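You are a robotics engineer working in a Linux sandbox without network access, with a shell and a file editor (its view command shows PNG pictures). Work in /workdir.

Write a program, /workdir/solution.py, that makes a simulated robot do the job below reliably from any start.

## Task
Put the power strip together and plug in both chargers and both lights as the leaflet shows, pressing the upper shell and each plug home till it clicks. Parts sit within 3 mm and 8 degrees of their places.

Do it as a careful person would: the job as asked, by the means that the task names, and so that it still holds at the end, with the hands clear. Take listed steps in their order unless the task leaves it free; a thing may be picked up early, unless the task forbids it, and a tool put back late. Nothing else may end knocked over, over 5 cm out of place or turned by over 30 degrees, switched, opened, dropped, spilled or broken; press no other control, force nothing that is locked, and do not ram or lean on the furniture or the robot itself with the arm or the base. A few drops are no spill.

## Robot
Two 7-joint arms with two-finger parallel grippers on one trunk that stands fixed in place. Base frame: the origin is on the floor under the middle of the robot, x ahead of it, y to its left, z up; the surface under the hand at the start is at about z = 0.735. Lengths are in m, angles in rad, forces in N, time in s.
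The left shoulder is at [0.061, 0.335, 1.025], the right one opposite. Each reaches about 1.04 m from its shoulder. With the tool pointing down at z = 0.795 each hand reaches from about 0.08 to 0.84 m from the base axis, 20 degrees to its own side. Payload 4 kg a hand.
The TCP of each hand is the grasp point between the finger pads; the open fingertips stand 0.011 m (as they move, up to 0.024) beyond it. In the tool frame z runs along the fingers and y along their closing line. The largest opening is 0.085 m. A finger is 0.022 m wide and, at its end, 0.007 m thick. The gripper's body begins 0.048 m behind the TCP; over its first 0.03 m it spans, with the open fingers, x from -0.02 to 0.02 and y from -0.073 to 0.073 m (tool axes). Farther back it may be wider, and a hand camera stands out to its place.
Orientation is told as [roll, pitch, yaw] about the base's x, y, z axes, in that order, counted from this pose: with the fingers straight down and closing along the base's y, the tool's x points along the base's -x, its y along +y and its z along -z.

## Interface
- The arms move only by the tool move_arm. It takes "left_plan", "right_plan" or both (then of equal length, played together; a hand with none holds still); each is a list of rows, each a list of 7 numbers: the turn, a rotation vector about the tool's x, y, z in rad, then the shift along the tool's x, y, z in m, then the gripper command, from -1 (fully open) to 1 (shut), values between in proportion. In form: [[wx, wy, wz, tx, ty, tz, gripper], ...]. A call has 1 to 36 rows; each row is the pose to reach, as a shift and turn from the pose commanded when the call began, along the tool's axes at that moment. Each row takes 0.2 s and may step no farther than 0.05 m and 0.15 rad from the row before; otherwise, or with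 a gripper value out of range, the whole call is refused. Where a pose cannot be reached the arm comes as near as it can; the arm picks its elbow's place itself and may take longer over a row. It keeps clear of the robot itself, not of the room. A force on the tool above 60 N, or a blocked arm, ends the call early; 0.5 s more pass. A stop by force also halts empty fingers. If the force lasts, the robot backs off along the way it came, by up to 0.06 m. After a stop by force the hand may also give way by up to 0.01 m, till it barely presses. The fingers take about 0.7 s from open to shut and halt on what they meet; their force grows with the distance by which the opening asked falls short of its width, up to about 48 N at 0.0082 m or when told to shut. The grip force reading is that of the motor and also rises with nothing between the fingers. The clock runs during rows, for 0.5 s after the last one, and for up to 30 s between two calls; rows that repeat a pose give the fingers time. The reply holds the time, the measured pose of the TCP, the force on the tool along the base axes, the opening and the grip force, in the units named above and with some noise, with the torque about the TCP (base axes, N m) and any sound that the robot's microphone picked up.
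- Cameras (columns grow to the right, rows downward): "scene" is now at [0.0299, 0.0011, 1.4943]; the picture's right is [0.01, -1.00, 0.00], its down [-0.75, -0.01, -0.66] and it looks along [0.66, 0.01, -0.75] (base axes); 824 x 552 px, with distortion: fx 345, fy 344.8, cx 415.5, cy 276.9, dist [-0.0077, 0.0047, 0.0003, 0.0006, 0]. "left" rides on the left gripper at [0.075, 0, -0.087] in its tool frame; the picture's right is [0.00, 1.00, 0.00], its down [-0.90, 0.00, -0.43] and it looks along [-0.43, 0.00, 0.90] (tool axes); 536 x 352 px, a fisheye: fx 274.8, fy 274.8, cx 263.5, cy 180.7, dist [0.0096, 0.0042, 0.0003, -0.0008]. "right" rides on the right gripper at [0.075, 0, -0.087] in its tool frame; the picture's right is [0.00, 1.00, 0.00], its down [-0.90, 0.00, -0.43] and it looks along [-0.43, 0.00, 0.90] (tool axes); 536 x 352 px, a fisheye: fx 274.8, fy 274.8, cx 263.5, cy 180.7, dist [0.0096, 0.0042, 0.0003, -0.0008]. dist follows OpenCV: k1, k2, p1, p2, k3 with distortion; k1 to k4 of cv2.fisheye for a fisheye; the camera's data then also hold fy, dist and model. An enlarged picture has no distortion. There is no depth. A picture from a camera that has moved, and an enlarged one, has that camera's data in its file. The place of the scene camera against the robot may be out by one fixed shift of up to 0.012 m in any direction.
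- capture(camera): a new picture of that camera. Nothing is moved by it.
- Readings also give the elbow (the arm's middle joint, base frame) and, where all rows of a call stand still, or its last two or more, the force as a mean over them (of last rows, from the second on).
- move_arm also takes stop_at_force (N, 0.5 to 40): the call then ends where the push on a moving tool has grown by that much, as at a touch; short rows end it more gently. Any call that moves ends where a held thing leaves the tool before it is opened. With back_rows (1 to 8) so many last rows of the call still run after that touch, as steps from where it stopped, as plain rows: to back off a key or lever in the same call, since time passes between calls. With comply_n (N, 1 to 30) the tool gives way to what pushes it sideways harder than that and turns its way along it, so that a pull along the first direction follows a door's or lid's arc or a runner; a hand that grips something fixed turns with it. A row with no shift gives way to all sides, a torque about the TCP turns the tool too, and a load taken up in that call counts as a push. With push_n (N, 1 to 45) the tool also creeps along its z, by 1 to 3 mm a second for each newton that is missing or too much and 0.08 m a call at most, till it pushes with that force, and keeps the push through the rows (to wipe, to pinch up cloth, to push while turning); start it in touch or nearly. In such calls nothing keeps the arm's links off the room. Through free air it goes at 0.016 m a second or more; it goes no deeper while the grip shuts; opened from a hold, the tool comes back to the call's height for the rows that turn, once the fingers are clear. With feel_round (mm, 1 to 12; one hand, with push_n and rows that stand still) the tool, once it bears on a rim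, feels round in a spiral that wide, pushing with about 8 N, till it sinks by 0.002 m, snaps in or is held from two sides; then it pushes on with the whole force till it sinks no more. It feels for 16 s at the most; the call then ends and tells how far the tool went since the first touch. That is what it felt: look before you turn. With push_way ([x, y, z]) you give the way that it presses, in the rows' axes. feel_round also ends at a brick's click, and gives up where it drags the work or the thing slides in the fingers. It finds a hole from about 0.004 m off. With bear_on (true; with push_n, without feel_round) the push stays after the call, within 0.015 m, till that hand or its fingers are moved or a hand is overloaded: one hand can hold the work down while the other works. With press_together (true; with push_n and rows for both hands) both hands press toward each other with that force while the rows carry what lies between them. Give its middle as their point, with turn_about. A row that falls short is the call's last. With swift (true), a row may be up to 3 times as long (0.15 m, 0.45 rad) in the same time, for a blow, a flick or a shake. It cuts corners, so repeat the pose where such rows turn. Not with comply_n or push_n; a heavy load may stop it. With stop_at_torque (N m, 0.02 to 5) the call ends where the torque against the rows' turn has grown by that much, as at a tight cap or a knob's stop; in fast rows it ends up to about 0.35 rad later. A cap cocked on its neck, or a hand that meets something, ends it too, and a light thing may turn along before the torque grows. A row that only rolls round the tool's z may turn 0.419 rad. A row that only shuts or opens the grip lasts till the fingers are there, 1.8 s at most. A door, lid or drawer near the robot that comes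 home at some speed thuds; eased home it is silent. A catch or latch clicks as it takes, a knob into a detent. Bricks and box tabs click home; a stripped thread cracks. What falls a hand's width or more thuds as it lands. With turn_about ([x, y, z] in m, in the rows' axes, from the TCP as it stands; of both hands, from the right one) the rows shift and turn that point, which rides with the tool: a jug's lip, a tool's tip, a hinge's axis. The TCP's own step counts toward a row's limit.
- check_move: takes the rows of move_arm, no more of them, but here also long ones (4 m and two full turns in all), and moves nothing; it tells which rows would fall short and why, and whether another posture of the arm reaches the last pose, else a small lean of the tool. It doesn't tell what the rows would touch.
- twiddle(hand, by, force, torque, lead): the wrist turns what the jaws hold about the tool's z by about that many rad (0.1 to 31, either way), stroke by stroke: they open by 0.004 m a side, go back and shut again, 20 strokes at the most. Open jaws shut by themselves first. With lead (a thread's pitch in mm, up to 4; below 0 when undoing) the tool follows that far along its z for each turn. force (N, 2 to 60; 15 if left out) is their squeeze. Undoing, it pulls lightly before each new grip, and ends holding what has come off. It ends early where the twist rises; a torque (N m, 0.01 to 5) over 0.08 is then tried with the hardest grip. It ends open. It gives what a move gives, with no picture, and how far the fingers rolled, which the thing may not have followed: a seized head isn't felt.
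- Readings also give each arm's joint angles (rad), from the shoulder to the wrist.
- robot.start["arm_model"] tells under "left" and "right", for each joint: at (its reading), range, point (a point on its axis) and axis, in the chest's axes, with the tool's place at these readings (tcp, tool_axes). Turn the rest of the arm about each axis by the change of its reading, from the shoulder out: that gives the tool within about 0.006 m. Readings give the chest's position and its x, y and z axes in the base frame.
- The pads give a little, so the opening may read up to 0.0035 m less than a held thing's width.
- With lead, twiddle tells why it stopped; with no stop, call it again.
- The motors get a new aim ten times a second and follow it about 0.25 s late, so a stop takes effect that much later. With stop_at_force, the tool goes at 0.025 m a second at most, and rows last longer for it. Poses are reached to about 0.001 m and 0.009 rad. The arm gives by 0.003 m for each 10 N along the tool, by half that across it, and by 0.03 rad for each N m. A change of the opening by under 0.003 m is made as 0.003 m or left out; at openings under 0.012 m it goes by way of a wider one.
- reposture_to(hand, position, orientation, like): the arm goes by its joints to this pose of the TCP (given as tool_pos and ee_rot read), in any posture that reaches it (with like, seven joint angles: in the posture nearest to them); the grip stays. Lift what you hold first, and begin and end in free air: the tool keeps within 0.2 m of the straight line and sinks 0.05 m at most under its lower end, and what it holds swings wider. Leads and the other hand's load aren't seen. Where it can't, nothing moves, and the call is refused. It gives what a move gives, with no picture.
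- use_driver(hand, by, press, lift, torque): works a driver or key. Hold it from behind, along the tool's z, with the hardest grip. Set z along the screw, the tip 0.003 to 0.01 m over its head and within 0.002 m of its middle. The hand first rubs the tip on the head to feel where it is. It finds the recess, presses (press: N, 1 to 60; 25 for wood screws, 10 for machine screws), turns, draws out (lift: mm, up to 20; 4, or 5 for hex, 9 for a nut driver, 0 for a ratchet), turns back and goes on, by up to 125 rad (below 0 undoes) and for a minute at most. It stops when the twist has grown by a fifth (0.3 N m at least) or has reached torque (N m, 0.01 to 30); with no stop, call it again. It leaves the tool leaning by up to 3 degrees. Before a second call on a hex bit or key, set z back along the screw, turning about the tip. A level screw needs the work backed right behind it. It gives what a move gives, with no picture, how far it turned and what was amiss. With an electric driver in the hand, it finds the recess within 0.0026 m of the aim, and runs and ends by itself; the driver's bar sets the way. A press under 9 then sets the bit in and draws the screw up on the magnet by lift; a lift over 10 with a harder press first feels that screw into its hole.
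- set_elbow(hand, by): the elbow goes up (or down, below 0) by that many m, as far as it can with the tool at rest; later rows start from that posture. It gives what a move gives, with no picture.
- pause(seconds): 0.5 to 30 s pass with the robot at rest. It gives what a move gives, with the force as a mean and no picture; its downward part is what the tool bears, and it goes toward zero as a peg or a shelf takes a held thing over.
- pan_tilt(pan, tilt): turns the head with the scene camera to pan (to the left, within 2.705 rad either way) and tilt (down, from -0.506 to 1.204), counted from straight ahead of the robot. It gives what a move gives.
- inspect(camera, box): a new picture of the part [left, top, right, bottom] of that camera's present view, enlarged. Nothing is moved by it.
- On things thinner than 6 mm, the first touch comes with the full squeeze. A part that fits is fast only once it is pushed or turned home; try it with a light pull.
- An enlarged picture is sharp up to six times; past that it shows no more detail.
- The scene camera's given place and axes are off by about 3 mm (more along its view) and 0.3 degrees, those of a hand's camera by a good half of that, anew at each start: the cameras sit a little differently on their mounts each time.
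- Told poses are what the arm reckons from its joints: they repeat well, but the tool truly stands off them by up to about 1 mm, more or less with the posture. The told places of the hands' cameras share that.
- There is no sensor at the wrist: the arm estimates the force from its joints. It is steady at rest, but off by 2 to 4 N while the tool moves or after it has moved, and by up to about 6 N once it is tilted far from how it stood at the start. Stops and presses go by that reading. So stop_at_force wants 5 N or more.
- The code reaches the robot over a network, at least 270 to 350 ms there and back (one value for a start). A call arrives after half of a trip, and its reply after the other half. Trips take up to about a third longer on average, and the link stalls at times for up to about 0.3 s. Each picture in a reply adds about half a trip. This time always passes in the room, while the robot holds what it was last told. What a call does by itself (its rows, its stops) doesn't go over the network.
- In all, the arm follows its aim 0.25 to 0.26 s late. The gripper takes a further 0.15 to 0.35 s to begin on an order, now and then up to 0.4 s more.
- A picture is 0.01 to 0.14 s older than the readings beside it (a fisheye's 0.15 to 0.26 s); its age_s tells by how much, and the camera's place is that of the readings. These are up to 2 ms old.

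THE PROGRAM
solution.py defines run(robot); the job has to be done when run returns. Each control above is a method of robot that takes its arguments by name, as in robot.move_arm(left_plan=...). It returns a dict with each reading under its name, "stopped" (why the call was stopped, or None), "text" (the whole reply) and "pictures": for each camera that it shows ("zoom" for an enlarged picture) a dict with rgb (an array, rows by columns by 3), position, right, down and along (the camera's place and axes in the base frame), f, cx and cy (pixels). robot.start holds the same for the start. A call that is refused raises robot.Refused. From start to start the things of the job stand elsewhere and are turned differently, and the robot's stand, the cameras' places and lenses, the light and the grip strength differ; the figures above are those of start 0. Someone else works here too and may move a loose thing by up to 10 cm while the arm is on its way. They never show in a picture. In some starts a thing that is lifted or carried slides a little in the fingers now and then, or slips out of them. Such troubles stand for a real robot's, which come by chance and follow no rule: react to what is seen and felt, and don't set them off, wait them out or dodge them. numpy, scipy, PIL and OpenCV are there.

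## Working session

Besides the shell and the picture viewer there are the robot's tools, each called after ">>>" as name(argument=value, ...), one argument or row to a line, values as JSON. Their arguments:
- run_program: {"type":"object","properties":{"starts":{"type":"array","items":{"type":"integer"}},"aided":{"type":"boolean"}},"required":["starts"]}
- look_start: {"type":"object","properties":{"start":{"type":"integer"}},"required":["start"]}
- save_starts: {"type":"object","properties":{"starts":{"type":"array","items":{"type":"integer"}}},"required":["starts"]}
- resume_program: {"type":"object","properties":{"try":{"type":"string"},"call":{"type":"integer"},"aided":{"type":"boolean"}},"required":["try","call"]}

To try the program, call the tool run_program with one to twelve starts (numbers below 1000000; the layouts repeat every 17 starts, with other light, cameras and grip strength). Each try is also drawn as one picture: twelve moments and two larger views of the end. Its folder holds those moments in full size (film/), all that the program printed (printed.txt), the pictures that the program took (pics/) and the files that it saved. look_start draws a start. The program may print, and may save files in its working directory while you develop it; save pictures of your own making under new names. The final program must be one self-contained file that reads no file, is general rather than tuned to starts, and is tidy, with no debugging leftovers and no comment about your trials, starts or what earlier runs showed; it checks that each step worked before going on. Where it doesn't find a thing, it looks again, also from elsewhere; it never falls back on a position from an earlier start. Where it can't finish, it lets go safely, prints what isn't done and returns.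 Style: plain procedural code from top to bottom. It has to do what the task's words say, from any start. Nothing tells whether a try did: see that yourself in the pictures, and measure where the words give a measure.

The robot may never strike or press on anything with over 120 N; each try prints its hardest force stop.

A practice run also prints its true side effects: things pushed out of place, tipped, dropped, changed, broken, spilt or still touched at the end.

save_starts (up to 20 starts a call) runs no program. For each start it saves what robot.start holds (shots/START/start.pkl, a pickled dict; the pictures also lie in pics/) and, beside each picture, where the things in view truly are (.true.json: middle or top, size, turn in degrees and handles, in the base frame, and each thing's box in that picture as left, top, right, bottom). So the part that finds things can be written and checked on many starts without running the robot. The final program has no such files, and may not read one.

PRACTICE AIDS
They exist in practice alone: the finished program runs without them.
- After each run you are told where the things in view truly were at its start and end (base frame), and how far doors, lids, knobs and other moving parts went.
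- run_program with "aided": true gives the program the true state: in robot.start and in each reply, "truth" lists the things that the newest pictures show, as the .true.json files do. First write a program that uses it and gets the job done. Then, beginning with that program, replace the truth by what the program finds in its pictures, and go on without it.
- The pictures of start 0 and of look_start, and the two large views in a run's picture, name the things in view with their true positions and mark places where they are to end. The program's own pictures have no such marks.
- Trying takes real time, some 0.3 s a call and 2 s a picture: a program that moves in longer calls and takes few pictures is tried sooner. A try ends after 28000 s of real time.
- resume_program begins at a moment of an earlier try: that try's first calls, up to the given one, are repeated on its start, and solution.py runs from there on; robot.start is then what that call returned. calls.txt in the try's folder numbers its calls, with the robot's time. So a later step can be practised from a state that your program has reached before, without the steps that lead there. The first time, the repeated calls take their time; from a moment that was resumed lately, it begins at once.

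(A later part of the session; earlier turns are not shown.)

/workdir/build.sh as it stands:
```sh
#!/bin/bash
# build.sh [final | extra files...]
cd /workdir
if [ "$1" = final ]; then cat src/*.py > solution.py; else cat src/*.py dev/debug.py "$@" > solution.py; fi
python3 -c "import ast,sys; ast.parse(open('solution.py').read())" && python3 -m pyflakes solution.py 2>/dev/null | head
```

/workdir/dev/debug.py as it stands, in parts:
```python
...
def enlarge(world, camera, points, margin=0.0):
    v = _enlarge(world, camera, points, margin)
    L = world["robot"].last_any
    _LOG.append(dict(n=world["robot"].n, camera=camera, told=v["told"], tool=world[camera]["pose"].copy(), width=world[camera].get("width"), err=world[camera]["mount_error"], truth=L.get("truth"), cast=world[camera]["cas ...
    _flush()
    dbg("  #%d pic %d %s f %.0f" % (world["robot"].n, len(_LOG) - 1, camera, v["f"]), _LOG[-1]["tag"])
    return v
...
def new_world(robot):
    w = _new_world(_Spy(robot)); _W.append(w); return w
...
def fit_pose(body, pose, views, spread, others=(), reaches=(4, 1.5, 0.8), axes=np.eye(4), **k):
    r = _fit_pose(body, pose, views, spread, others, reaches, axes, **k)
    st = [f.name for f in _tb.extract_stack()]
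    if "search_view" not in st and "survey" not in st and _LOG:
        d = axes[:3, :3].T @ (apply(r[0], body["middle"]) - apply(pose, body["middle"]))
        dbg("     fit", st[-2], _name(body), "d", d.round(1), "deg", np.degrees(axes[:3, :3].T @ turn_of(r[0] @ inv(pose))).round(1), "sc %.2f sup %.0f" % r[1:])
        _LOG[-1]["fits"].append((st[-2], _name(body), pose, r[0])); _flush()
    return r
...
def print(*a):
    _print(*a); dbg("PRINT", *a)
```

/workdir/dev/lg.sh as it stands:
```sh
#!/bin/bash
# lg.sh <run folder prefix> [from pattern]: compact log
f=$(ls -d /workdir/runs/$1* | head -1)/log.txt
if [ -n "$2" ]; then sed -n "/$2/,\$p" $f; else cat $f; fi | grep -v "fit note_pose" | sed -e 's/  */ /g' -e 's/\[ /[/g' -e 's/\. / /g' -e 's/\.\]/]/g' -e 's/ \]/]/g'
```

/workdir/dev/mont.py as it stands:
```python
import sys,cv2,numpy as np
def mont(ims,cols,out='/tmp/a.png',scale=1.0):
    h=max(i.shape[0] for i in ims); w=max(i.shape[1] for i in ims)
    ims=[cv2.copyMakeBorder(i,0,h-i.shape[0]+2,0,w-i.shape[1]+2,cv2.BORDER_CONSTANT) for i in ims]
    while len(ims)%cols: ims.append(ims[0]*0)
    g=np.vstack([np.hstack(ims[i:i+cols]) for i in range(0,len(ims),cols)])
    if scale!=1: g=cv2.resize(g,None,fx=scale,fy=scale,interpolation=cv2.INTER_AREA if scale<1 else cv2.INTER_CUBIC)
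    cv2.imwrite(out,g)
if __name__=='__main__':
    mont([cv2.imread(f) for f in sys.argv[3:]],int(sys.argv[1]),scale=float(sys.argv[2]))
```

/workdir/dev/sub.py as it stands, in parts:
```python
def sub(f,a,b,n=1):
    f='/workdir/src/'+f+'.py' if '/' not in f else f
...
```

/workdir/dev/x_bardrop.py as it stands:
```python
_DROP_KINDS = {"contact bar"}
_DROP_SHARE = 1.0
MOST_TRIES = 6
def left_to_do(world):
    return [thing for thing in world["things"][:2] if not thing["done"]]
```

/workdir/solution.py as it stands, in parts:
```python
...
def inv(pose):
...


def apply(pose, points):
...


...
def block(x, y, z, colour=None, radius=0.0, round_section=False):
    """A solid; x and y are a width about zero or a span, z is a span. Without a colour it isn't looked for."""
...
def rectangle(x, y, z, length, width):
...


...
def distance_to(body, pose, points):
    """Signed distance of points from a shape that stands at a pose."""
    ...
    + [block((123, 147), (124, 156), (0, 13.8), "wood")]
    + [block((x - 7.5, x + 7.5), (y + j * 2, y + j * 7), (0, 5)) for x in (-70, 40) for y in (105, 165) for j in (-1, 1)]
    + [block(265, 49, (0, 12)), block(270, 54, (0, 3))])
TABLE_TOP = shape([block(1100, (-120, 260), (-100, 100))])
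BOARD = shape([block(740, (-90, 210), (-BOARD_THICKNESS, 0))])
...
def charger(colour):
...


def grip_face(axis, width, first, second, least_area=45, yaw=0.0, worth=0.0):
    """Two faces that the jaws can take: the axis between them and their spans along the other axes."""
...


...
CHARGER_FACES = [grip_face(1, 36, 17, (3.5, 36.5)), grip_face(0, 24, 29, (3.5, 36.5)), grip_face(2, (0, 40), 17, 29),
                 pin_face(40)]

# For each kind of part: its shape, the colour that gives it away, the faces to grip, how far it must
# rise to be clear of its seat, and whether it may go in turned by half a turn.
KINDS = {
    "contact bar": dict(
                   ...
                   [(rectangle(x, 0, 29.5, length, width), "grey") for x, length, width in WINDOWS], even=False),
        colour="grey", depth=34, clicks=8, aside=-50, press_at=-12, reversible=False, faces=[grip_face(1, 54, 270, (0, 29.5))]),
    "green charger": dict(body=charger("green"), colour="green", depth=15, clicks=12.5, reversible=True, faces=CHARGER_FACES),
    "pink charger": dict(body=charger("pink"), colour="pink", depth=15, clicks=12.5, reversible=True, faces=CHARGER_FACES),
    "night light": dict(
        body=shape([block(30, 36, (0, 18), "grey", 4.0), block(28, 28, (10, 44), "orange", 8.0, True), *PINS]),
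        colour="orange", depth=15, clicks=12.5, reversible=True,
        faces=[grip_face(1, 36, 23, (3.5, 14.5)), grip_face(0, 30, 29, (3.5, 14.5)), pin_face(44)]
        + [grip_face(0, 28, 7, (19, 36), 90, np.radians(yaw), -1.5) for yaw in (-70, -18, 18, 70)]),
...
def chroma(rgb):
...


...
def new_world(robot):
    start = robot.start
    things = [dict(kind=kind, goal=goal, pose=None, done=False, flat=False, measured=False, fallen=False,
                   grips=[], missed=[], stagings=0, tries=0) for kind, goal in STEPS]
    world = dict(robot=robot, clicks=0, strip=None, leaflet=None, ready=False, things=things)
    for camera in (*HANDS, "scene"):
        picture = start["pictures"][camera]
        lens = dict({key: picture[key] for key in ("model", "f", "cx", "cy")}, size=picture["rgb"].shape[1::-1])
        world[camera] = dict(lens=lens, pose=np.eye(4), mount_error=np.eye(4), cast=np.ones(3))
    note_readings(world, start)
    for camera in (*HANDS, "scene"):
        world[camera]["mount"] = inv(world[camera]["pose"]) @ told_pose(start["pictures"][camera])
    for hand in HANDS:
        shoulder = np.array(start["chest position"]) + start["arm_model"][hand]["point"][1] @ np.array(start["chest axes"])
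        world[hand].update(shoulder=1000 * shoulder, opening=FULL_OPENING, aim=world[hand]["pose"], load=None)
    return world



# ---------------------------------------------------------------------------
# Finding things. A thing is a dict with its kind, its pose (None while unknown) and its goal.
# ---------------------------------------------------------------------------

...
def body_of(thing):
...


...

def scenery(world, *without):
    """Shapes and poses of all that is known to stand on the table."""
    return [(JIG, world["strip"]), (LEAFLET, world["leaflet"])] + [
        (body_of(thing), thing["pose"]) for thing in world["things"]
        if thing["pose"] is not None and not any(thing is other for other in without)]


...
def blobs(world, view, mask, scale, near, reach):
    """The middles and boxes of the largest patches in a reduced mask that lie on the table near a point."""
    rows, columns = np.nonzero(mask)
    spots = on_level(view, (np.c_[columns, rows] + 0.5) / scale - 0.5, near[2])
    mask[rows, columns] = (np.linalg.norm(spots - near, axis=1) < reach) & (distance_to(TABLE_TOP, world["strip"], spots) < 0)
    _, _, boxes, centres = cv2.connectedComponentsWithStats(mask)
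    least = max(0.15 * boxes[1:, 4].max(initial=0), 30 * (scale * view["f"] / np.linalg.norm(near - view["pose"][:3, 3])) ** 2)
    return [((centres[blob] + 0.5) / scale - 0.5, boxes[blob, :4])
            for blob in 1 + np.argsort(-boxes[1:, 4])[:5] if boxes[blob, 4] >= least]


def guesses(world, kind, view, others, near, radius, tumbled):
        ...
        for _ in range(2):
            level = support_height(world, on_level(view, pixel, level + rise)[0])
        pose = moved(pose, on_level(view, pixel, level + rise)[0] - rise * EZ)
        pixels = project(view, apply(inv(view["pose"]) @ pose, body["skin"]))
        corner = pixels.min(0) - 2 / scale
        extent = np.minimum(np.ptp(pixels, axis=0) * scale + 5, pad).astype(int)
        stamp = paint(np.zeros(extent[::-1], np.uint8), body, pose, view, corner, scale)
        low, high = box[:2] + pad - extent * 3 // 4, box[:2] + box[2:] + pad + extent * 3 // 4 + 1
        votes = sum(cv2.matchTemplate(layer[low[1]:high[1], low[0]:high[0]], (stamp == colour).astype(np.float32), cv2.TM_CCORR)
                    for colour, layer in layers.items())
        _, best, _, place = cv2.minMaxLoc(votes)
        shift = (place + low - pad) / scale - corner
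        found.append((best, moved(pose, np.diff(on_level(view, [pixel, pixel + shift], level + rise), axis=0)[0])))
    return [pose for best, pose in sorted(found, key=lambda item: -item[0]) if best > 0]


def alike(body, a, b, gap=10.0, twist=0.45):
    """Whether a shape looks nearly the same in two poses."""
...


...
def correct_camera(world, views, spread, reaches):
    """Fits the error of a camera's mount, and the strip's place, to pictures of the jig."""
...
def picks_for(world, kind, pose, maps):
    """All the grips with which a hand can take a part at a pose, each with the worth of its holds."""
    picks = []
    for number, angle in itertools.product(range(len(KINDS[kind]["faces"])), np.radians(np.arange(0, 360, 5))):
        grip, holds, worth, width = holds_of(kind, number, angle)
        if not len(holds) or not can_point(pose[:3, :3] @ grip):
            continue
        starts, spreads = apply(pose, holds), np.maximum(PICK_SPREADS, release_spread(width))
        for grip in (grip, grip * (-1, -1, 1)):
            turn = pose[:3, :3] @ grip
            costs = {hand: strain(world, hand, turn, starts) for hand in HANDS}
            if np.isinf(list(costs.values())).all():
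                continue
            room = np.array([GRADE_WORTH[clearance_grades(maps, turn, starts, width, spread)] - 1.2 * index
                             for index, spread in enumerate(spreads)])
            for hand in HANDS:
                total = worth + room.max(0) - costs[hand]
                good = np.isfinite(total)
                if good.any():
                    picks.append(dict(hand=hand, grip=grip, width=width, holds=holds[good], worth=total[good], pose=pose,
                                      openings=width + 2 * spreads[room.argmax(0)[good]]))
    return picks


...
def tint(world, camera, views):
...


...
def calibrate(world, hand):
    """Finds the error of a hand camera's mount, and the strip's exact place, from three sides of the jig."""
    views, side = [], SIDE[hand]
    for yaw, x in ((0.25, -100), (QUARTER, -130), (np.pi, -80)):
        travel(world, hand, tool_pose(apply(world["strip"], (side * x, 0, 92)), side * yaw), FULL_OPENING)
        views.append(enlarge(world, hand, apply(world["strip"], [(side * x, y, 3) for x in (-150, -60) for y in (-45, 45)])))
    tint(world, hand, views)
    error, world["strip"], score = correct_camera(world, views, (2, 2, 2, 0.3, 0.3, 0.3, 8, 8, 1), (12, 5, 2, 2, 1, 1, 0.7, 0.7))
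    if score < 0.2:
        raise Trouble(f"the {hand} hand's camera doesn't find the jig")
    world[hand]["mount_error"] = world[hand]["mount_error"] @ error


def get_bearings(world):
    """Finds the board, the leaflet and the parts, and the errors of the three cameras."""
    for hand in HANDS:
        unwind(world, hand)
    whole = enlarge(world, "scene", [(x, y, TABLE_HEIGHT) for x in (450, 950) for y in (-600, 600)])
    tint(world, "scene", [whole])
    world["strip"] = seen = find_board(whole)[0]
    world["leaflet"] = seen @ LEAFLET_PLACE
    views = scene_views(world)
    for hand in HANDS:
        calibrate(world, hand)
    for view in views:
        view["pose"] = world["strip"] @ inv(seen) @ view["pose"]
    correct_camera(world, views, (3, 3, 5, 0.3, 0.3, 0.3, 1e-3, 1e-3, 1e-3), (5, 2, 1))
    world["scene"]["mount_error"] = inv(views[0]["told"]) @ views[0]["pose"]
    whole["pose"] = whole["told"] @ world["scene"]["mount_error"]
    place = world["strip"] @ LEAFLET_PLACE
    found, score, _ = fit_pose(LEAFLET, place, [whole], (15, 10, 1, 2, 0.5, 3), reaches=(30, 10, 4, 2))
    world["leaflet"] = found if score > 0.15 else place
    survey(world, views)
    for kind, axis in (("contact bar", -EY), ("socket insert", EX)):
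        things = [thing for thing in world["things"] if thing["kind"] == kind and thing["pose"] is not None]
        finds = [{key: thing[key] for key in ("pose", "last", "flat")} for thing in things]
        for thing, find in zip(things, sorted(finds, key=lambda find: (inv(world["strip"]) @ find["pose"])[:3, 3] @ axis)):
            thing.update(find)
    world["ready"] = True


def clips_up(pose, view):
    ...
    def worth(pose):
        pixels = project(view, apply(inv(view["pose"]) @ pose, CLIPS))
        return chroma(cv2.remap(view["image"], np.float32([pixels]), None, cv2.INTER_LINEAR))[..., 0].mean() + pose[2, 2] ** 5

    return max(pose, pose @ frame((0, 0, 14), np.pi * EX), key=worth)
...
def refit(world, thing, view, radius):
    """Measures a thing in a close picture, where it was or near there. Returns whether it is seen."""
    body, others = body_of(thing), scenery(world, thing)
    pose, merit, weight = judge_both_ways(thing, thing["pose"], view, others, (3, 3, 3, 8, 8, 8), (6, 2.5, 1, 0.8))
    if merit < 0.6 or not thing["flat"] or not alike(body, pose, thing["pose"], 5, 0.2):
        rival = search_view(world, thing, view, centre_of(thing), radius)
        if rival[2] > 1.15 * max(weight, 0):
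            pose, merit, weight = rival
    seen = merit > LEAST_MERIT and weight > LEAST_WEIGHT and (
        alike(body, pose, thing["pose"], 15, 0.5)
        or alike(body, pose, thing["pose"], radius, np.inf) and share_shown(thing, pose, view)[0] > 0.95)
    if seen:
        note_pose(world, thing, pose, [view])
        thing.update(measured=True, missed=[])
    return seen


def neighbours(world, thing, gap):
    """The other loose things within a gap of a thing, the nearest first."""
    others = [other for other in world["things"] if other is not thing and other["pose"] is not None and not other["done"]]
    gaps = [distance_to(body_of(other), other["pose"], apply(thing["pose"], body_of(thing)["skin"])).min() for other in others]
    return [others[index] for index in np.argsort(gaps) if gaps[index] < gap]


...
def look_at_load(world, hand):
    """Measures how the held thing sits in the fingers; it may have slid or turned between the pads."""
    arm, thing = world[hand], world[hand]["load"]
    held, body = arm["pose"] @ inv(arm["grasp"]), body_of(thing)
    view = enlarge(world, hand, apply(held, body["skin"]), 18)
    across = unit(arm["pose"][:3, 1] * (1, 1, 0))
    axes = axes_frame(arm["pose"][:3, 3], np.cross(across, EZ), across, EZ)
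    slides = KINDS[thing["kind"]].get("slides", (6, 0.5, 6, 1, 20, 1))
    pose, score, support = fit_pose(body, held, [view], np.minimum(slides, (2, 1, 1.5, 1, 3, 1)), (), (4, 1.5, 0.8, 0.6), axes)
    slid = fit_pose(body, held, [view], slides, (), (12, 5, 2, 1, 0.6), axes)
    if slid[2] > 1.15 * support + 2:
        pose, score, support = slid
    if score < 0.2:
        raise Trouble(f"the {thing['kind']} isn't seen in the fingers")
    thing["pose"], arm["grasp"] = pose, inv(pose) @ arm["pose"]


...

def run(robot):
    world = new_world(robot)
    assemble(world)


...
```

```bash
cd /workdir && du -sh runs shots; ls -la runs/007_start0 runs/020_start40 runs/017_start18 | head -70; cat dev/t_find.py; cat dev/dv.py; cat dev/t_pass.py; cat dev/sub.py
```

```text
121M	runs
60M	shots
runs/007_start0:
total 1048
drwxr-xr-x  2 agent agent    4096 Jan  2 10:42 .
drwxr-xr-x 65 agent agent    4096 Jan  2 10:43 ..
-rw-r--r--  1 agent agent     117 Jan  1  1970 calls.txt
-rw-r--r--  1 agent agent 1008506 Jan  1  1970 film.png
-rw-r--r--  1 agent agent    9595 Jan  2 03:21 log.pkl
-rw-r--r--  1 agent agent     494 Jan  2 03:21 printed.txt
-rw-r--r--  1 agent agent   31030 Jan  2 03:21 solution.py

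runs/017_start18:
total 2468
drwxr-xr-x  2 agent agent    4096 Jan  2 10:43 .
drwxr-xr-x 65 agent agent    4096 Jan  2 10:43 ..
-rw-r--r--  1 agent agent    6405 Jan  1  1970 calls.txt
-rw-r--r--  1 agent agent 1392051 Jan  1  1970 film.png
-rw-r--r--  1 agent agent  803856 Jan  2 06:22 log.pkl
-rw-r--r--  1 agent agent   39789 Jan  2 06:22 log.txt
-rw-r--r--  1 agent agent     120 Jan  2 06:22 printed.txt
-rw-r--r--  1 agent agent   90855 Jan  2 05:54 solution.py
-rw-r--r--  1 agent agent    7287 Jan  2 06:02 state102.pkl
-rw-r--r--  1 agent agent    7515 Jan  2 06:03 state111.pkl
-rw-r--r--  1 agent agent    7625 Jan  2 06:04 state129.pkl
-rw-r--r--  1 agent agent    7796 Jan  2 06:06 state145.pkl
-rw-r--r--  1 agent agent    8305 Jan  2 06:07 state165.pkl
-rw-r--r--  1 agent agent    6091 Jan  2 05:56 state18.pkl
-rw-r--r--  1 agent agent    8476 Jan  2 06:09 state184.pkl
-rw-r--r--  1 agent agent    8665 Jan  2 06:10 state198.pkl
-rw-r--r--  1 agent agent    8838 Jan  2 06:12 state219.pkl
-rw-r--r--  1 agent agent    9006 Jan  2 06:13 state233.pkl
-rw-r--r--  1 agent agent    9167 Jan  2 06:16 state255.pkl
-rw-r--r--  1 agent agent    9332 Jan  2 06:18 state269.pkl
-rw-r--r--  1 agent agent    9493 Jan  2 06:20 state290.pkl
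-rw-r--r--  1 agent agent    6615 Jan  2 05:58 state35.pkl
-rw-r--r--  1 agent agent    6783 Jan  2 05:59 state51.pkl
-rw-r--r--  1 agent agent    6951 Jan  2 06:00 state67.pkl
-rw-r--r--  1 agent agent    7119 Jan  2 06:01 state83.pkl

runs/020_start40:
total 1856
drwxr-xr-x  2 agent agent    4096 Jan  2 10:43 .
drwxr-xr-x 65 agent agent    4096 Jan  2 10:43 ..
-rw-r--r--  1 agent agent    1183 Jan  1  1970 calls.txt
-rw-r--r--  1 agent agent 1488209 Jan  1  1970 film.png
-rw-r--r--  1 agent agent  232659 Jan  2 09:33 log.pkl
-rw-r--r--  1 agent agent    9927 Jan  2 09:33 log.txt
-rw-r--r--  1 agent agent     344 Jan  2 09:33 printed.txt
-rw-r--r--  1 agent agent   98067 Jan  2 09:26 solution.py
-rw-r--r--  1 agent agent    6151 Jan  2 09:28 state18.pkl
-rw-r--r--  1 agent agent    6686 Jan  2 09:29 state28.pkl
-rw-r--r--  1 agent agent    6525 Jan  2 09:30 state33.pkl
-rw-r--r--  1 agent agent    6742 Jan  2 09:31 state46.pkl
-rw-r--r--  1 agent agent    6580 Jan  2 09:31 state52.pkl
-rw-r--r--  1 agent agent    6525 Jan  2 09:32 state57.pkl
exec(open('/workdir/dev/dv.py').read())
import time
NAMES={'contact bar':'brass contact bar','green charger':'green travel charger','pink charger':'pink travel charger','night light':'orange night light','stick lamp':'purple stick lamp'}
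def TR(s): return json.load(open(f'/workdir/shots/{s}/pics/000_scene.true.json'))['things']
def survey_offline(s,verbose=True):
    L=SV(s); tr=L[0]['truth']
    y0=[t['centre'][1] for t in TR(s) if t['name']=='lower shell'][0]*1000
    vs=[LV(e) for e in L]
    S0,sc=find_board(vs[0]); c=colour_cast(vs[0])
    for v in vs[:3]: v['image']/=np.float32(c)
    c=colour_cast(vs[3]); vs[3]['image']/=np.float32(c); vs[3]['hand']=[(hand_cover(85),vs[3]['tool'])]
    S=frame((610,y0,744),(0,0,-QUARTER))
    w=dict(strip=S,things=[dict(kind=k,goal=g,pose=None,done=False,missed=[],fallen=False) for k,g in STEPS],leaflet=S@LEAFLET_PLACE)
    for v in vs[:3]: v['pose']=S@inv(S0)@v['pose']
    m,_,sc=correct_camera(w,vs[1:3],(3,3,5,.3,.3,.3,1e-3,1e-3,1e-3),(5,2,1))
    order=sorted(w['things'],key=lambda t:{'upper shell':1,'contact bar':2,'socket insert':3}.get(t['kind'],0))
    out=[]
    for t in order:
        t0=time.time()
        res=[search_view(w,t,v,apply(S,(0,90,15)),520) for v in vs[1:3]]
        p,m,su=max(res,key=lambda r:r[2]); t['pose']=p; t['merit']=m
        if p is None: out.append(f"{t['kind']} NONE"); continue
        c=centre_of(t); cand=[x for x in tr if x['name']==NAMES.get(t['kind'],t['kind'])]
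        b=min(cand,key=lambda x:np.linalg.norm(1000*np.array(x['centre'])-c))
        e=c-1000*np.array(b['centre']); tilt=np.degrees(np.arccos(p[2,2]))
        bad=np.linalg.norm(e)>6.9 or abs(tilt-b['tilt'])>8 or m<0.45
        if bad or verbose: out.append(f"{t['kind']} m {m:.2f} s {su:.0f} e {e.round()} tilt {tilt:.0f}/{b['tilt']}")
    correct_camera(w,vs[3:],(2,2,2,.3,.3,.3,1e-3,1e-3,1e-3),(5,2,1))
    for t in order:
        if t['pose'] is None or apply(inv(S),centre_of(t))[0]<170: continue
        p,m,su=search_view(w,t,vs[3],centre_of(t),25)
        if p is None: out.append(f"TOP {t['kind']} NONE"); continue
        c=apply(p,body_of(t)['middle']); cand=[x for x in tr if x['name']==NAMES.get(t['kind'],t['kind'])]
        b=min(cand,key=lambda x:np.linalg.norm(1000*np.array(x['centre'])-c))
        e=c-1000*np.array(b['centre']); tilt=np.degrees(np.arccos(p[2,2]))
        if verbose or np.linalg.norm(e)>4 or abs(tilt-b['tilt'])>6 or m<0.55: out.append(f"TOP {t['kind']} m {m:.2f} s {su:.0f} e {e.round()} tilt {tilt:.0f}/{b['tilt']}")
    print(s,'cam',round(sc,2),' | '.join(out))
    return w,vs
if __name__=='__main__':
    ims=[]
    for s in map(int,sys.argv[2:]):
        w,vs=survey_offline(s,sys.argv[1]=='v')
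        ims.append(draw(vs[2],[(body_of(t),t['pose']) for t in w['things'] if t['pose'] is not None])[:,200:])
    mont(ims,3)
import os
os.environ['OMP_NUM_THREADS']='1'; os.environ['OPENBLAS_NUM_THREADS']='1'
import sys,json,glob
sys.path.insert(0,'/workdir/dev')
for _f in [os.path.basename(p)[:-3] for p in sorted(glob.glob('/workdir/src/*.py'))]:
    import os
    if os.path.exists(f'/workdir/src/{_f}.py'): exec(open(f'/workdir/src/{_f}.py').read())
from pic import load
from mont import mont
np.set_printoptions(precision=2,suppress=True,linewidth=170)
def V(run,n,err=np.eye(4)):
    return make_view(load(glob.glob(f'/workdir/runs/{run:03d}_*/pics/{n:03d}_zoom.png')[0]),err)
def draw(view,items,im=None,covers=(),s=1):
    if im is None: im=cv2.resize(view['image'][:,:,::-1].astype(np.uint8),None,fx=s,fy=s,interpolation=cv2.INTER_CUBIC)
    for body,pose in items:
        pc=inv(view['pose'])@pose
        m=outline(body,pc,view,covers,6/s)
        for u,k in zip(m['pixels'],m['kinds']):
            u=(u+0.5)*s-0.5
            cv2.circle(im,(int(round(u[0]*8)),int(round(u[1]*8))),7,[(0,255,255),(0,255,0),(0,0,255)][k],-1,cv2.LINE_AA,3)
    return im
def six(x): return frame(x[:3],np.array(x[3:6])/100)
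def fit_dims(make,dims,dspread,views,place,spread,rounds=(2,1.2,0.8,0.6,0.5),verbose=True,covers=None):
    """fit dimension dict together with pose numbers"""
    from scipy.spatial import cKDTree
    names=list(dspread); n=len(spread)
    sp=np.r_[spread,[dspread[k] for k in names]]; x=np.zeros(len(sp))
    def body(x):
        d=dict(dims); d.update({k:dims[k]+x[n+i] for i,k in enumerate(names)}); return make(**d),d
    def curves(b,x,v,spc):
        m=outline(b,place(x[:n],v),v,covers(v) if covers else (),spc); return m['pixels'],m['normals'],m
    for reach in rounds:
        b,d=body(x); Q=[]
        for v in views:
            px,nm,m=curves(b,x,v,4); sc=m['scale']; off,st=edges_near(m,int(max(3,reach*sc)))
            w=st*np.exp(-0.5*(off/(0.5*reach*sc))**2); c=w.argmax(1); i=np.arange(len(c))
            ok=w[i,c]>0.02; Q.append((px[ok],nm[ok],off[i,c][ok],w[i,c][ok],sc))
        def res(x):
            b,_=body(x); out=[]
            for v,(p0,n0,off,w,sc) in zip(views,Q):
                px,nm,_=curves(b,x,v,1.0)
                _,j=cKDTree(np.c_[px,8*nm]).query(np.c_[p0,8*n0])
                sg=np.sign((nm[j]*n0).sum(1))
                out.append(((p0+off[:,None]*n0-px[j])*nm[j]).sum(1)*sg/sc)
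            return np.concatenate(out)
        r=res(x); J=np.stack([(res(x+0.05*e)-r)/0.05 for e in np.eye(len(x))],1)
        w=np.concatenate([q[3] for q in Q])*(np.abs(J).max(1)<6)/0.3**2
        H=J.T@(J*w[:,None])+np.diag(sp**-2.); x=x-np.linalg.solve(H,J.T@(w*r)+x/sp**2)
    b,d=body(x); sd=np.sqrt(np.diag(np.linalg.inv(H)))
    if verbose: print('rms',np.sqrt((w*r*r).sum()/w.sum()).round(3),'x',x[:n],' '.join(f'{k}={d[k]:.2f}({sd[n+i]:.2f})' for i,k in enumerate(names)))
    return b,x[:n],d
import pickle
def LOG(run,start='*'):
    d=glob.glob(f'/workdir/runs/{run:03d}_start{start}')[0]; L=pickle.load(open(d+'/log.pkl','rb'))
    fs=sorted(glob.glob(d+'/pics/*_zoom.png'))
    fs=fs[len(fs)-len(L):]
    for e,f in zip(L,fs):
        e['path']=f
        for t in e.get('state',{}).get('things',[]): t.setdefault('fallen',False)
    return L
def LV(e,err=None):
    v=make_view(load(e['path']),e['err'] if err is None else err,e['cast']); v['tool']=e['tool']; v['width']=e['width']; return v

def SV(start): return LOG(7 if start<9 else 8,start)
exec(open('/workdir/dev/replay.py').read().split("if __name__")[0])
def show(w,p,pose):
    def one(T):
        n=pose_numbers(w,p['hand'],T); return f"yaw {np.degrees(n[3]):.0f} lean {np.degrees(np.linalg.norm(n[4:])):.0f} r{wrist_turn(w,p['hand'],T)[1]:.0f} wound {wrist_turn(w,p['hand'],T)[0]:.1f}"
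    return f"{p['hand'][0]} worth {p['worth']:.1f} w{p['width']:.0f}/{p['opening']:.0f} tip {apply(p['grasp'],(0,0,fingertip(p['width']))).round(1)} pick {one(pose@p['grasp'])} place {one(p['target']@p['grasp'])}"
for s,i in ((40,16),(41,16),(44,16),(45,16)):
    e=LOG(19,s)[i]; w=e['state']; v=view_of(e); enlarge=lambda *a,**k: v
    p0=e['fits'][0][2]; t=min([t for t in w['things'][:2] if t['pose'] is not None],key=lambda t:off_by(t['pose'],p0)[0])
    look_closely(w,e['camera'],t)
    for o in w['things'][:2]:
        if o is not t: o['pose']=None
    t0=time.time(); maps=graded_maps(w,t); picks=picks_for(w,t['kind'],t['pose'],maps); P=passing_plans(w,t,picks,maps)
    print(s,len(picks),len(P),'%.1fs'%(time.time()-t0))
    for p in P[:1]: print('  ',show(w,p,t['pose']),'\n     ',show(w,p['onward'],p['target']))
def sub(f,a,b,n=1):
    f='/workdir/src/'+f+'.py' if '/' not in f else f
    s=open(f).read(); assert s.count(a)>=1,(f,a); assert n==0 or s.count(a)==n,(f,a,s.count(a)); open(f,'w').write(s.replace(a,b))
def redef(f,name,text):
    import re
    f='/workdir/src/'+f+'.py'; s=open(f).read()
    m=re.search(r'^def '+name+r'\(.*?(?=\n\n\n|\n*\Z)',s,re.S|re.M); assert m,(f,name)
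    open(f,'w').write(s[:m.start()]+text.strip('\n')+s[m.end():])
```

```bash
cd /workdir && awk 'length>120{print FILENAME":"FNR": "length}' src/*.py; python3 - <<'E'
import re,ast
s=''.join(open(f'/workdir/src/{f}').read() for f in sorted(__import__('os').listdir('/workdir/src')))
t=ast.parse(s)
names=[n.name for n in t.body if isinstance(n,(ast.FunctionDef,ast.ClassDef))]+[x.id for n in t.body if isinstance(n,ast.Assign) for tt in n.targets for x in ast.walk(tt) if isinstance(x,ast.Name)]
for n in names:
    if len(re.findall(r'\b'+n+r'\b',s))<2: print('unused',n)
E
./dev/lg.sh 020_start40 | grep -v "#" | head -60
```

```text
src/b_models.py:21: 121
src/b_models.py:81: 128
src/b_models.py:82: 126
src/b_models.py:83: 123
src/d_arm.py:145: 123
src/e_find.py:142: 126
src/e_find.py:144: 127
src/e_find.py:173: 128
src/f_plan.py:151: 121
src/h_look.py:37: 125
src/h_look.py:39: 129
src/h_look.py:68: 123
src/h_look.py:77: 126
src/h_look.py:161: 123
src/h_look.py:162: 127
src/h_look.py:241: 127
 repost left [-0.552, 0.166, -0.126, 1.834, 0.023, 1.143, 2.353] None
 repost right [-0.531, 0.164, -0.101, 1.836, 0.017, 1.141, 2.365] None
 fit find_board JIG d [7.5 -2.1 0] deg [0 -0 -0.6] sc 0.05 sup -170
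 fit find_board JIG d [1.1 -1.7 0] deg [-0 -0 0.2] sc 0.42 sup 399
 CAMERA [1.01 -0.99 2.83] [0.02 0.01 -0.14] strip [611.73 -10.09 743.98] -89.74 sc 0.56
 CAMERA [-0.24 -1.18 -0.35] [0.08 0.04 -0.1] strip [609.63 -10.19 743.98] -89.91 sc 0.59
 CAMERA [0.71 -1.72 9.38] [-0.05 -0 -0.09] strip [609.63 -10.19 743.98] -89.91 sc 0.54
 fit get_bearings LEAFLET d [1.5 0.1 1.9] deg [0.1 0.1 0] sc 0.62 sup 614
 SURVEY contact bar [774.8 5 751] tilt 0 /0 err [-0.2 0 -0] flat
 SURVEY contact bar [714.9 5.1 751] tilt 0 /0 err [-0.1 0.1 -0] flat
 SURVEY overload breaker [580.5 245.1 761] tilt 0 /0 err [0.5 0.1 1] flat
 SURVEY rocker module [590.3 180.1 761.4] tilt 0 /0 err [0.3 0.1 0.4] flat
 SURVEY charging module [669.8 234.8 759.4] tilt 0 /0 err [-0.2 -0.2 0.4] flat
 SURVEY socket insert [759.7 229.9 759.4] tilt 0 /0 err [-0.3 -0.1 0.4] flat
 SURVEY socket insert [749.6 149.9 759.4] tilt 0 /0 err [-0.4 -0.1 0.4] flat
 SURVEY socket insert [863.4 -412.3 750.4] tilt 0 /0 err [0.4 0.7 0.4] flat
 SURVEY upper shell [670.1 314.8 758.6] tilt 0 /0 err [0.1 -0.2 -0.4] flat
 SURVEY green charger [688.6 -298.6 756] tilt 90 /90 err [0.6 0.4 -0] flat
 SURVEY pink charger [842 -285.3 748.5] tilt 96 /75 err [-3 -8.3 -1.5] 
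 SURVEY night light [654 -358.6 759] tilt 90 /90 err [0 0.4 -0] flat
 SURVEY stick lamp [754.2 -145.9 773.1] tilt 0 /0 err [4.2 -0.9 -3.9] flat
 SURVEYED 15.6s
== contact bar (call 18)
 PLAN contact bar l worth -4.9 w3/17 tip [0 0 12] pick yaw 90 lean 35H r728 place yaw 90 lean 35H r583 1.2s
 fit judge contact bar d [1.8 0.4 0.3] deg [-0.6 0.1 0.2] sc 0.66 sup 145
 fit judge contact bar d [-0 0.3 0] deg [-0.6 0 -0] sc 0.66 sup 146
 LOOK contact bar True [776.6 5.2 751.1] tilt 0 /0 err [1.6 0.2 0.1] flat 0.2s
INJECT contact bar 2/5 [620 -7 821]
PRINT Trouble: the contact bar was dropped for practice
== contact bar (call 28)
 SURVEY contact bar [654.7 -13.6 746] tilt 6 /90 err [-0.3 0.4 1] 
 SURVEYED 9.0s
 fit judge contact bar d [3.4 -1 0.9] deg [-0.6 -3 2.6] sc 0.25 sup 37
 fit judge contact bar d [0.1 -0.1 0] deg [0.9 -1.3 0.5] sc 0.26 sup 41
 LOOK contact bar True [655 -14.4 745.1] tilt 90 /90 err [0 -0.4 0.1] flat 5.3s
 PLAN contact bar None 0.6s
PRINT Trouble: there is no way to grip the contact bar
== contact bar (call 33)
 SURVEY contact bar [650.6 -13.4 751] tilt 0 /90 err [-4.4 0.6 6] flat
 SURVEYED 8.7s
 fit judge contact bar d [-0.6 -1.3 -0.1] deg [2 1 0.7] sc 0.31 sup 61
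 fit judge contact bar d [-0 -0 0.1] deg [0.2 0.4 0.1] sc 0.31 sup 61
 LOOK contact bar True [649.9 -14.8 751] tilt 0 /90 err [-5.1 -0.8 6] flat 0.2s
 PLAN contact bar r worth -4.1 w3/13 tip [24 0 8] pick yaw -88 lean 5L r678 place yaw -90 lean 5L r648 0.5s
 fit judge contact bar d [-0.5 -0.8 -0.1] deg [0 -0.2 -0] sc 0.35 sup 44
 fit judge contact bar d [0 -0 0] deg [0 -0 -0] sc 0.35 sup 44
 LOOK contact bar True [649.4 -15.6 751] tilt 0 /90 err [-5.6 -1.6 6] flat 0.2s
PRINT Trouble: the fingers didn't close squarely on the contact bar
== contact bar (call 46)
 fit judge contact bar d [0.5 0.2 0.6] deg [2.4 1.1 0.7] sc 0.31 sup 62
 fit judge contact bar d [-0 -0 0.3] deg [0.3 0.5 0.1] sc 0.32 sup 63
 LOOK contact bar True [649.9 -15.4 751] tilt 0 /90 err [-5.1 -1.4 6] flat 0.2s
 PLAN contact bar r worth -4.1 w3/13 tip [24 0 8] pick yaw -88 lean 5L r677 place yaw -90 lean 5L r648 0.5s
 fit judge contact bar d [-0.5 -0.1 0] deg [0 -0.1 0] sc 0.35 sup 44
 fit judge contact bar d [0 -0 0] deg [0 -0 -0] sc 0.35 sup 44
 LOOK contact bar True [654.6 -13.7 745.5] tilt 90 /90 err [-0.4 0.3 0.5] flat 4.8s
 PLAN contact bar None 0.6s
PRINT Trouble: there is no way to grip the contact bar
== contact bar (call 52)
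 SURVEY contact bar [652.7 -13.7 747.6] tilt 4 /90 err [-2.3 0.3 2.6] 
```

```bash
cd /workdir && cp -r src /tmp/src_before && python3 - <<'E'
exec(open('dev/sub.py').read())
sub('b_models','''    + [block((x - 7.5, x + 7.5), (y + j * 2, y + j * 7), (0, 5)) for x in (-70, 40) for y in (105, 165) for j in (-1, 1)]
''','''    + [block((x - 7.5, x + 7.5), (y + j * 2, y + j * 7), (0, 5))
       for x in (-70, 40) for y in (105, 165) for j in (-1, 1)]
''')
sub('b_models','''        colour="grey", depth=34, clicks=8, aside=-50, press_at=-12, reversible=False, faces=[grip_face(1, 54, 270, (0, 29.5))]),
    "green charger": dict(body=charger("green"), colour="green", depth=15, clicks=12.5, reversible=True, faces=CHARGER_FACES),
    "pink charger": dict(body=charger("pink"), colour="pink", depth=15, clicks=12.5, reversible=True, faces=CHARGER_FACES),
''','''        colour="grey", depth=34, clicks=8, aside=-50, press_at=-12, reversible=False,
        faces=[grip_face(1, 54, 270, (0, 29.5))]),
    "green charger": dict(
        body=charger("green"), colour="green", depth=15, clicks=12.5, reversible=True, faces=CHARGER_FACES),
    "pink charger": dict(
        body=charger("pink"), colour="pink", depth=15, clicks=12.5, reversible=True, faces=CHARGER_FACES),
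''')
sub('b_models','''# For each kind of part: its shape, the colour that gives it away, the faces to grip, how far it must
# rise to be clear of its seat, and whether it may go in turned by half a turn.
''','''# For each kind of part: its shape, the colour that gives it away, the faces to grip, the depth of its seat and
# whether it is reversible (may go in turned by half a turn). Where they apply: the height over its place below
# which it is pressed hard till it clicks, the drop from which it is let into its slot, how far it slides in the
# fingers, how far aside it is held while the seat is looked at, and where along it a fingertip may press.
''')
sub('d_arm','''        shoulder = np.array(start["chest position"]) + start["arm_model"][hand]["point"][1] @ np.array(start["chest axes"])
''','''        shoulder = start["arm_model"][hand]["point"][1] @ np.array(start["chest axes"]) + start["chest position"]
''')
sub('e_find','''    mask[rows, columns] = (np.linalg.norm(spots - near, axis=1) < reach) & (distance_to(TABLE_TOP, world["strip"], spots) < 0)
''','''    on_table = distance_to(TABLE_TOP, world["strip"], spots) < 0
    mask[rows, columns] = on_table & (np.linalg.norm(spots - near, axis=1) < reach)
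''')
sub('e_find','''    least = max(0.15 * boxes[1:, 4].max(initial=0), 30 * (scale * view["f"] / np.linalg.norm(near - view["pose"][:3, 3])) ** 2)
''','''    per_mm = scale * view["f"] / np.linalg.norm(near - view["pose"][:3, 3])
    least = max(0.15 * boxes[1:, 4].max(initial=0), 30 * per_mm ** 2)
''')
sub('e_find','''        votes = sum(cv2.matchTemplate(layer[low[1]:high[1], low[0]:high[0]], (stamp == colour).astype(np.float32), cv2.TM_CCORR)
                    for colour, layer in layers.items())
''','''        window = np.s_[low[1]:high[1], low[0]:high[0]]
        votes = sum(cv2.matchTemplate(layer[window], (stamp == colour).astype(np.float32), cv2.TM_CCORR)
                    for colour, layer in layers.items())
''')
sub('f_plan','''                    picks.append(dict(hand=hand, grip=grip, width=width, holds=holds[good], worth=total[good], pose=pose,
                                      openings=width + 2 * spreads[room.argmax(0)[good]]))
''','''                    picks.append(dict(hand=hand, grip=grip, width=width, holds=holds[good], worth=total[good],
                                      pose=pose, openings=width + 2 * spreads[room.argmax(0)[good]]))
''')
sub('h_look','''        views.append(enlarge(world, hand, apply(world["strip"], [(side * x, y, 3) for x in (-150, -60) for y in (-45, 45)])))
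    tint(world, hand, views)
    error, world["strip"], score = correct_camera(world, views, (2, 2, 2, 0.3, 0.3, 0.3, 8, 8, 1), (12, 5, 2, 2, 1, 1, 0.7, 0.7))
''','''        views.append(enlarge(world, hand, apply(world["strip"], rectangle(-105 * side, 0, 3, 90, 90))))
    tint(world, hand, views)
    error, world["strip"], score = correct_camera(world, views, (2, 2, 2, 0.3, 0.3, 0.3, 8, 8, 1),
                                                  (12, 5, 2, 2, 1, 1, 0.7, 0.7))
''')
sub('h_look','''        for thing, find in zip(things, sorted(finds, key=lambda find: (inv(world["strip"]) @ find["pose"])[:3, 3] @ axis)):
''','''        finds.sort(key=lambda find: (inv(world["strip"]) @ find["pose"])[:3, 3] @ axis)
        for thing, find in zip(things, finds):
''')
sub('h_look','''        return chroma(cv2.remap(view["image"], np.float32([pixels]), None, cv2.INTER_LINEAR))[..., 0].mean() + pose[2, 2] ** 5
''','''        redness = chroma(cv2.remap(view["image"], np.float32([pixels]), None, cv2.INTER_LINEAR))[..., 0]
        return redness.mean() + pose[2, 2] ** 5
''')
sub('h_look','''    others = [other for other in world["things"] if other is not thing and other["pose"] is not None and not other["done"]]
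    gaps = [distance_to(body_of(other), other["pose"], apply(thing["pose"], body_of(thing)["skin"])).min() for other in others]
''','''    others = [other for other in left_to_do(world) if other is not thing and other["pose"] is not None]
    skin = apply(thing["pose"], body_of(thing)["skin"])
    gaps = [distance_to(body_of(other), other["pose"], skin).min() for other in others]
''')
sub('h_look','''    pose, score, support = fit_pose(body, held, [view], np.minimum(slides, (2, 1, 1.5, 1, 3, 1)), (), (4, 1.5, 0.8, 0.6), axes)
''','''    firm = np.minimum(slides, (2, 1, 1.5, 1, 3, 1))
    pose, score, support = fit_pose(body, held, [view], firm, (), (4, 1.5, 0.8, 0.6), axes)
''')
sub('h_look','''    if merit < 0.6 or not thing["flat"] or not alike(body, pose, thing["pose"], 5, 0.2):''',
'''    if merit < 0.6 or thing["fallen"] or not thing["flat"] or not alike(body, pose, thing["pose"], 5, 0.2):''')
sub('i_steps','''def left_to_do(world):
    return [thing for thing in world["things"] if not thing["done"]]


def run(robot):
    world = new_world(robot)
    assemble(world)


def assemble(world):
    robot = world["robot"]
    troubled = False
''','''def run(robot):
    world, troubled = new_world(robot), False
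''')
sub('e_find','''def scenery(world, *without):''','''def left_to_do(world):
    return [thing for thing in world["things"] if not thing["done"]]


def scenery(world, *without):''')
sub('e_find','''# Finding things. A thing is a dict with its kind, its pose (None while unknown) and its goal.
''','''# Finding things. A thing is a dict with its kind, its goal, its pose (None while unknown) and its last known pose,
# and tells whether it is done, lies flat, has been measured from close by, or has fallen and may lie any way.
''')
sub('dev/x_bardrop.py','''def left_to_do(world):
    return [thing for thing in world["things"][:2] if not thing["done"]]''','''_ltd = left_to_do
def left_to_do(world):
    return _ltd(world) if _tb.extract_stack()[-2].name != "run" else [thing for thing in world["things"][:2] if not thing["done"]]''')
sub('./dev/debug.py','def dbg','def dbg')
E
awk 'length>120{print FILENAME":"FNR": "length}' src/*.py; ./build.sh final; wc solution.py; python3 -c "import solution"; rm -rf __pycache__
```

```text
 1819 11226 91130 solution.py
```

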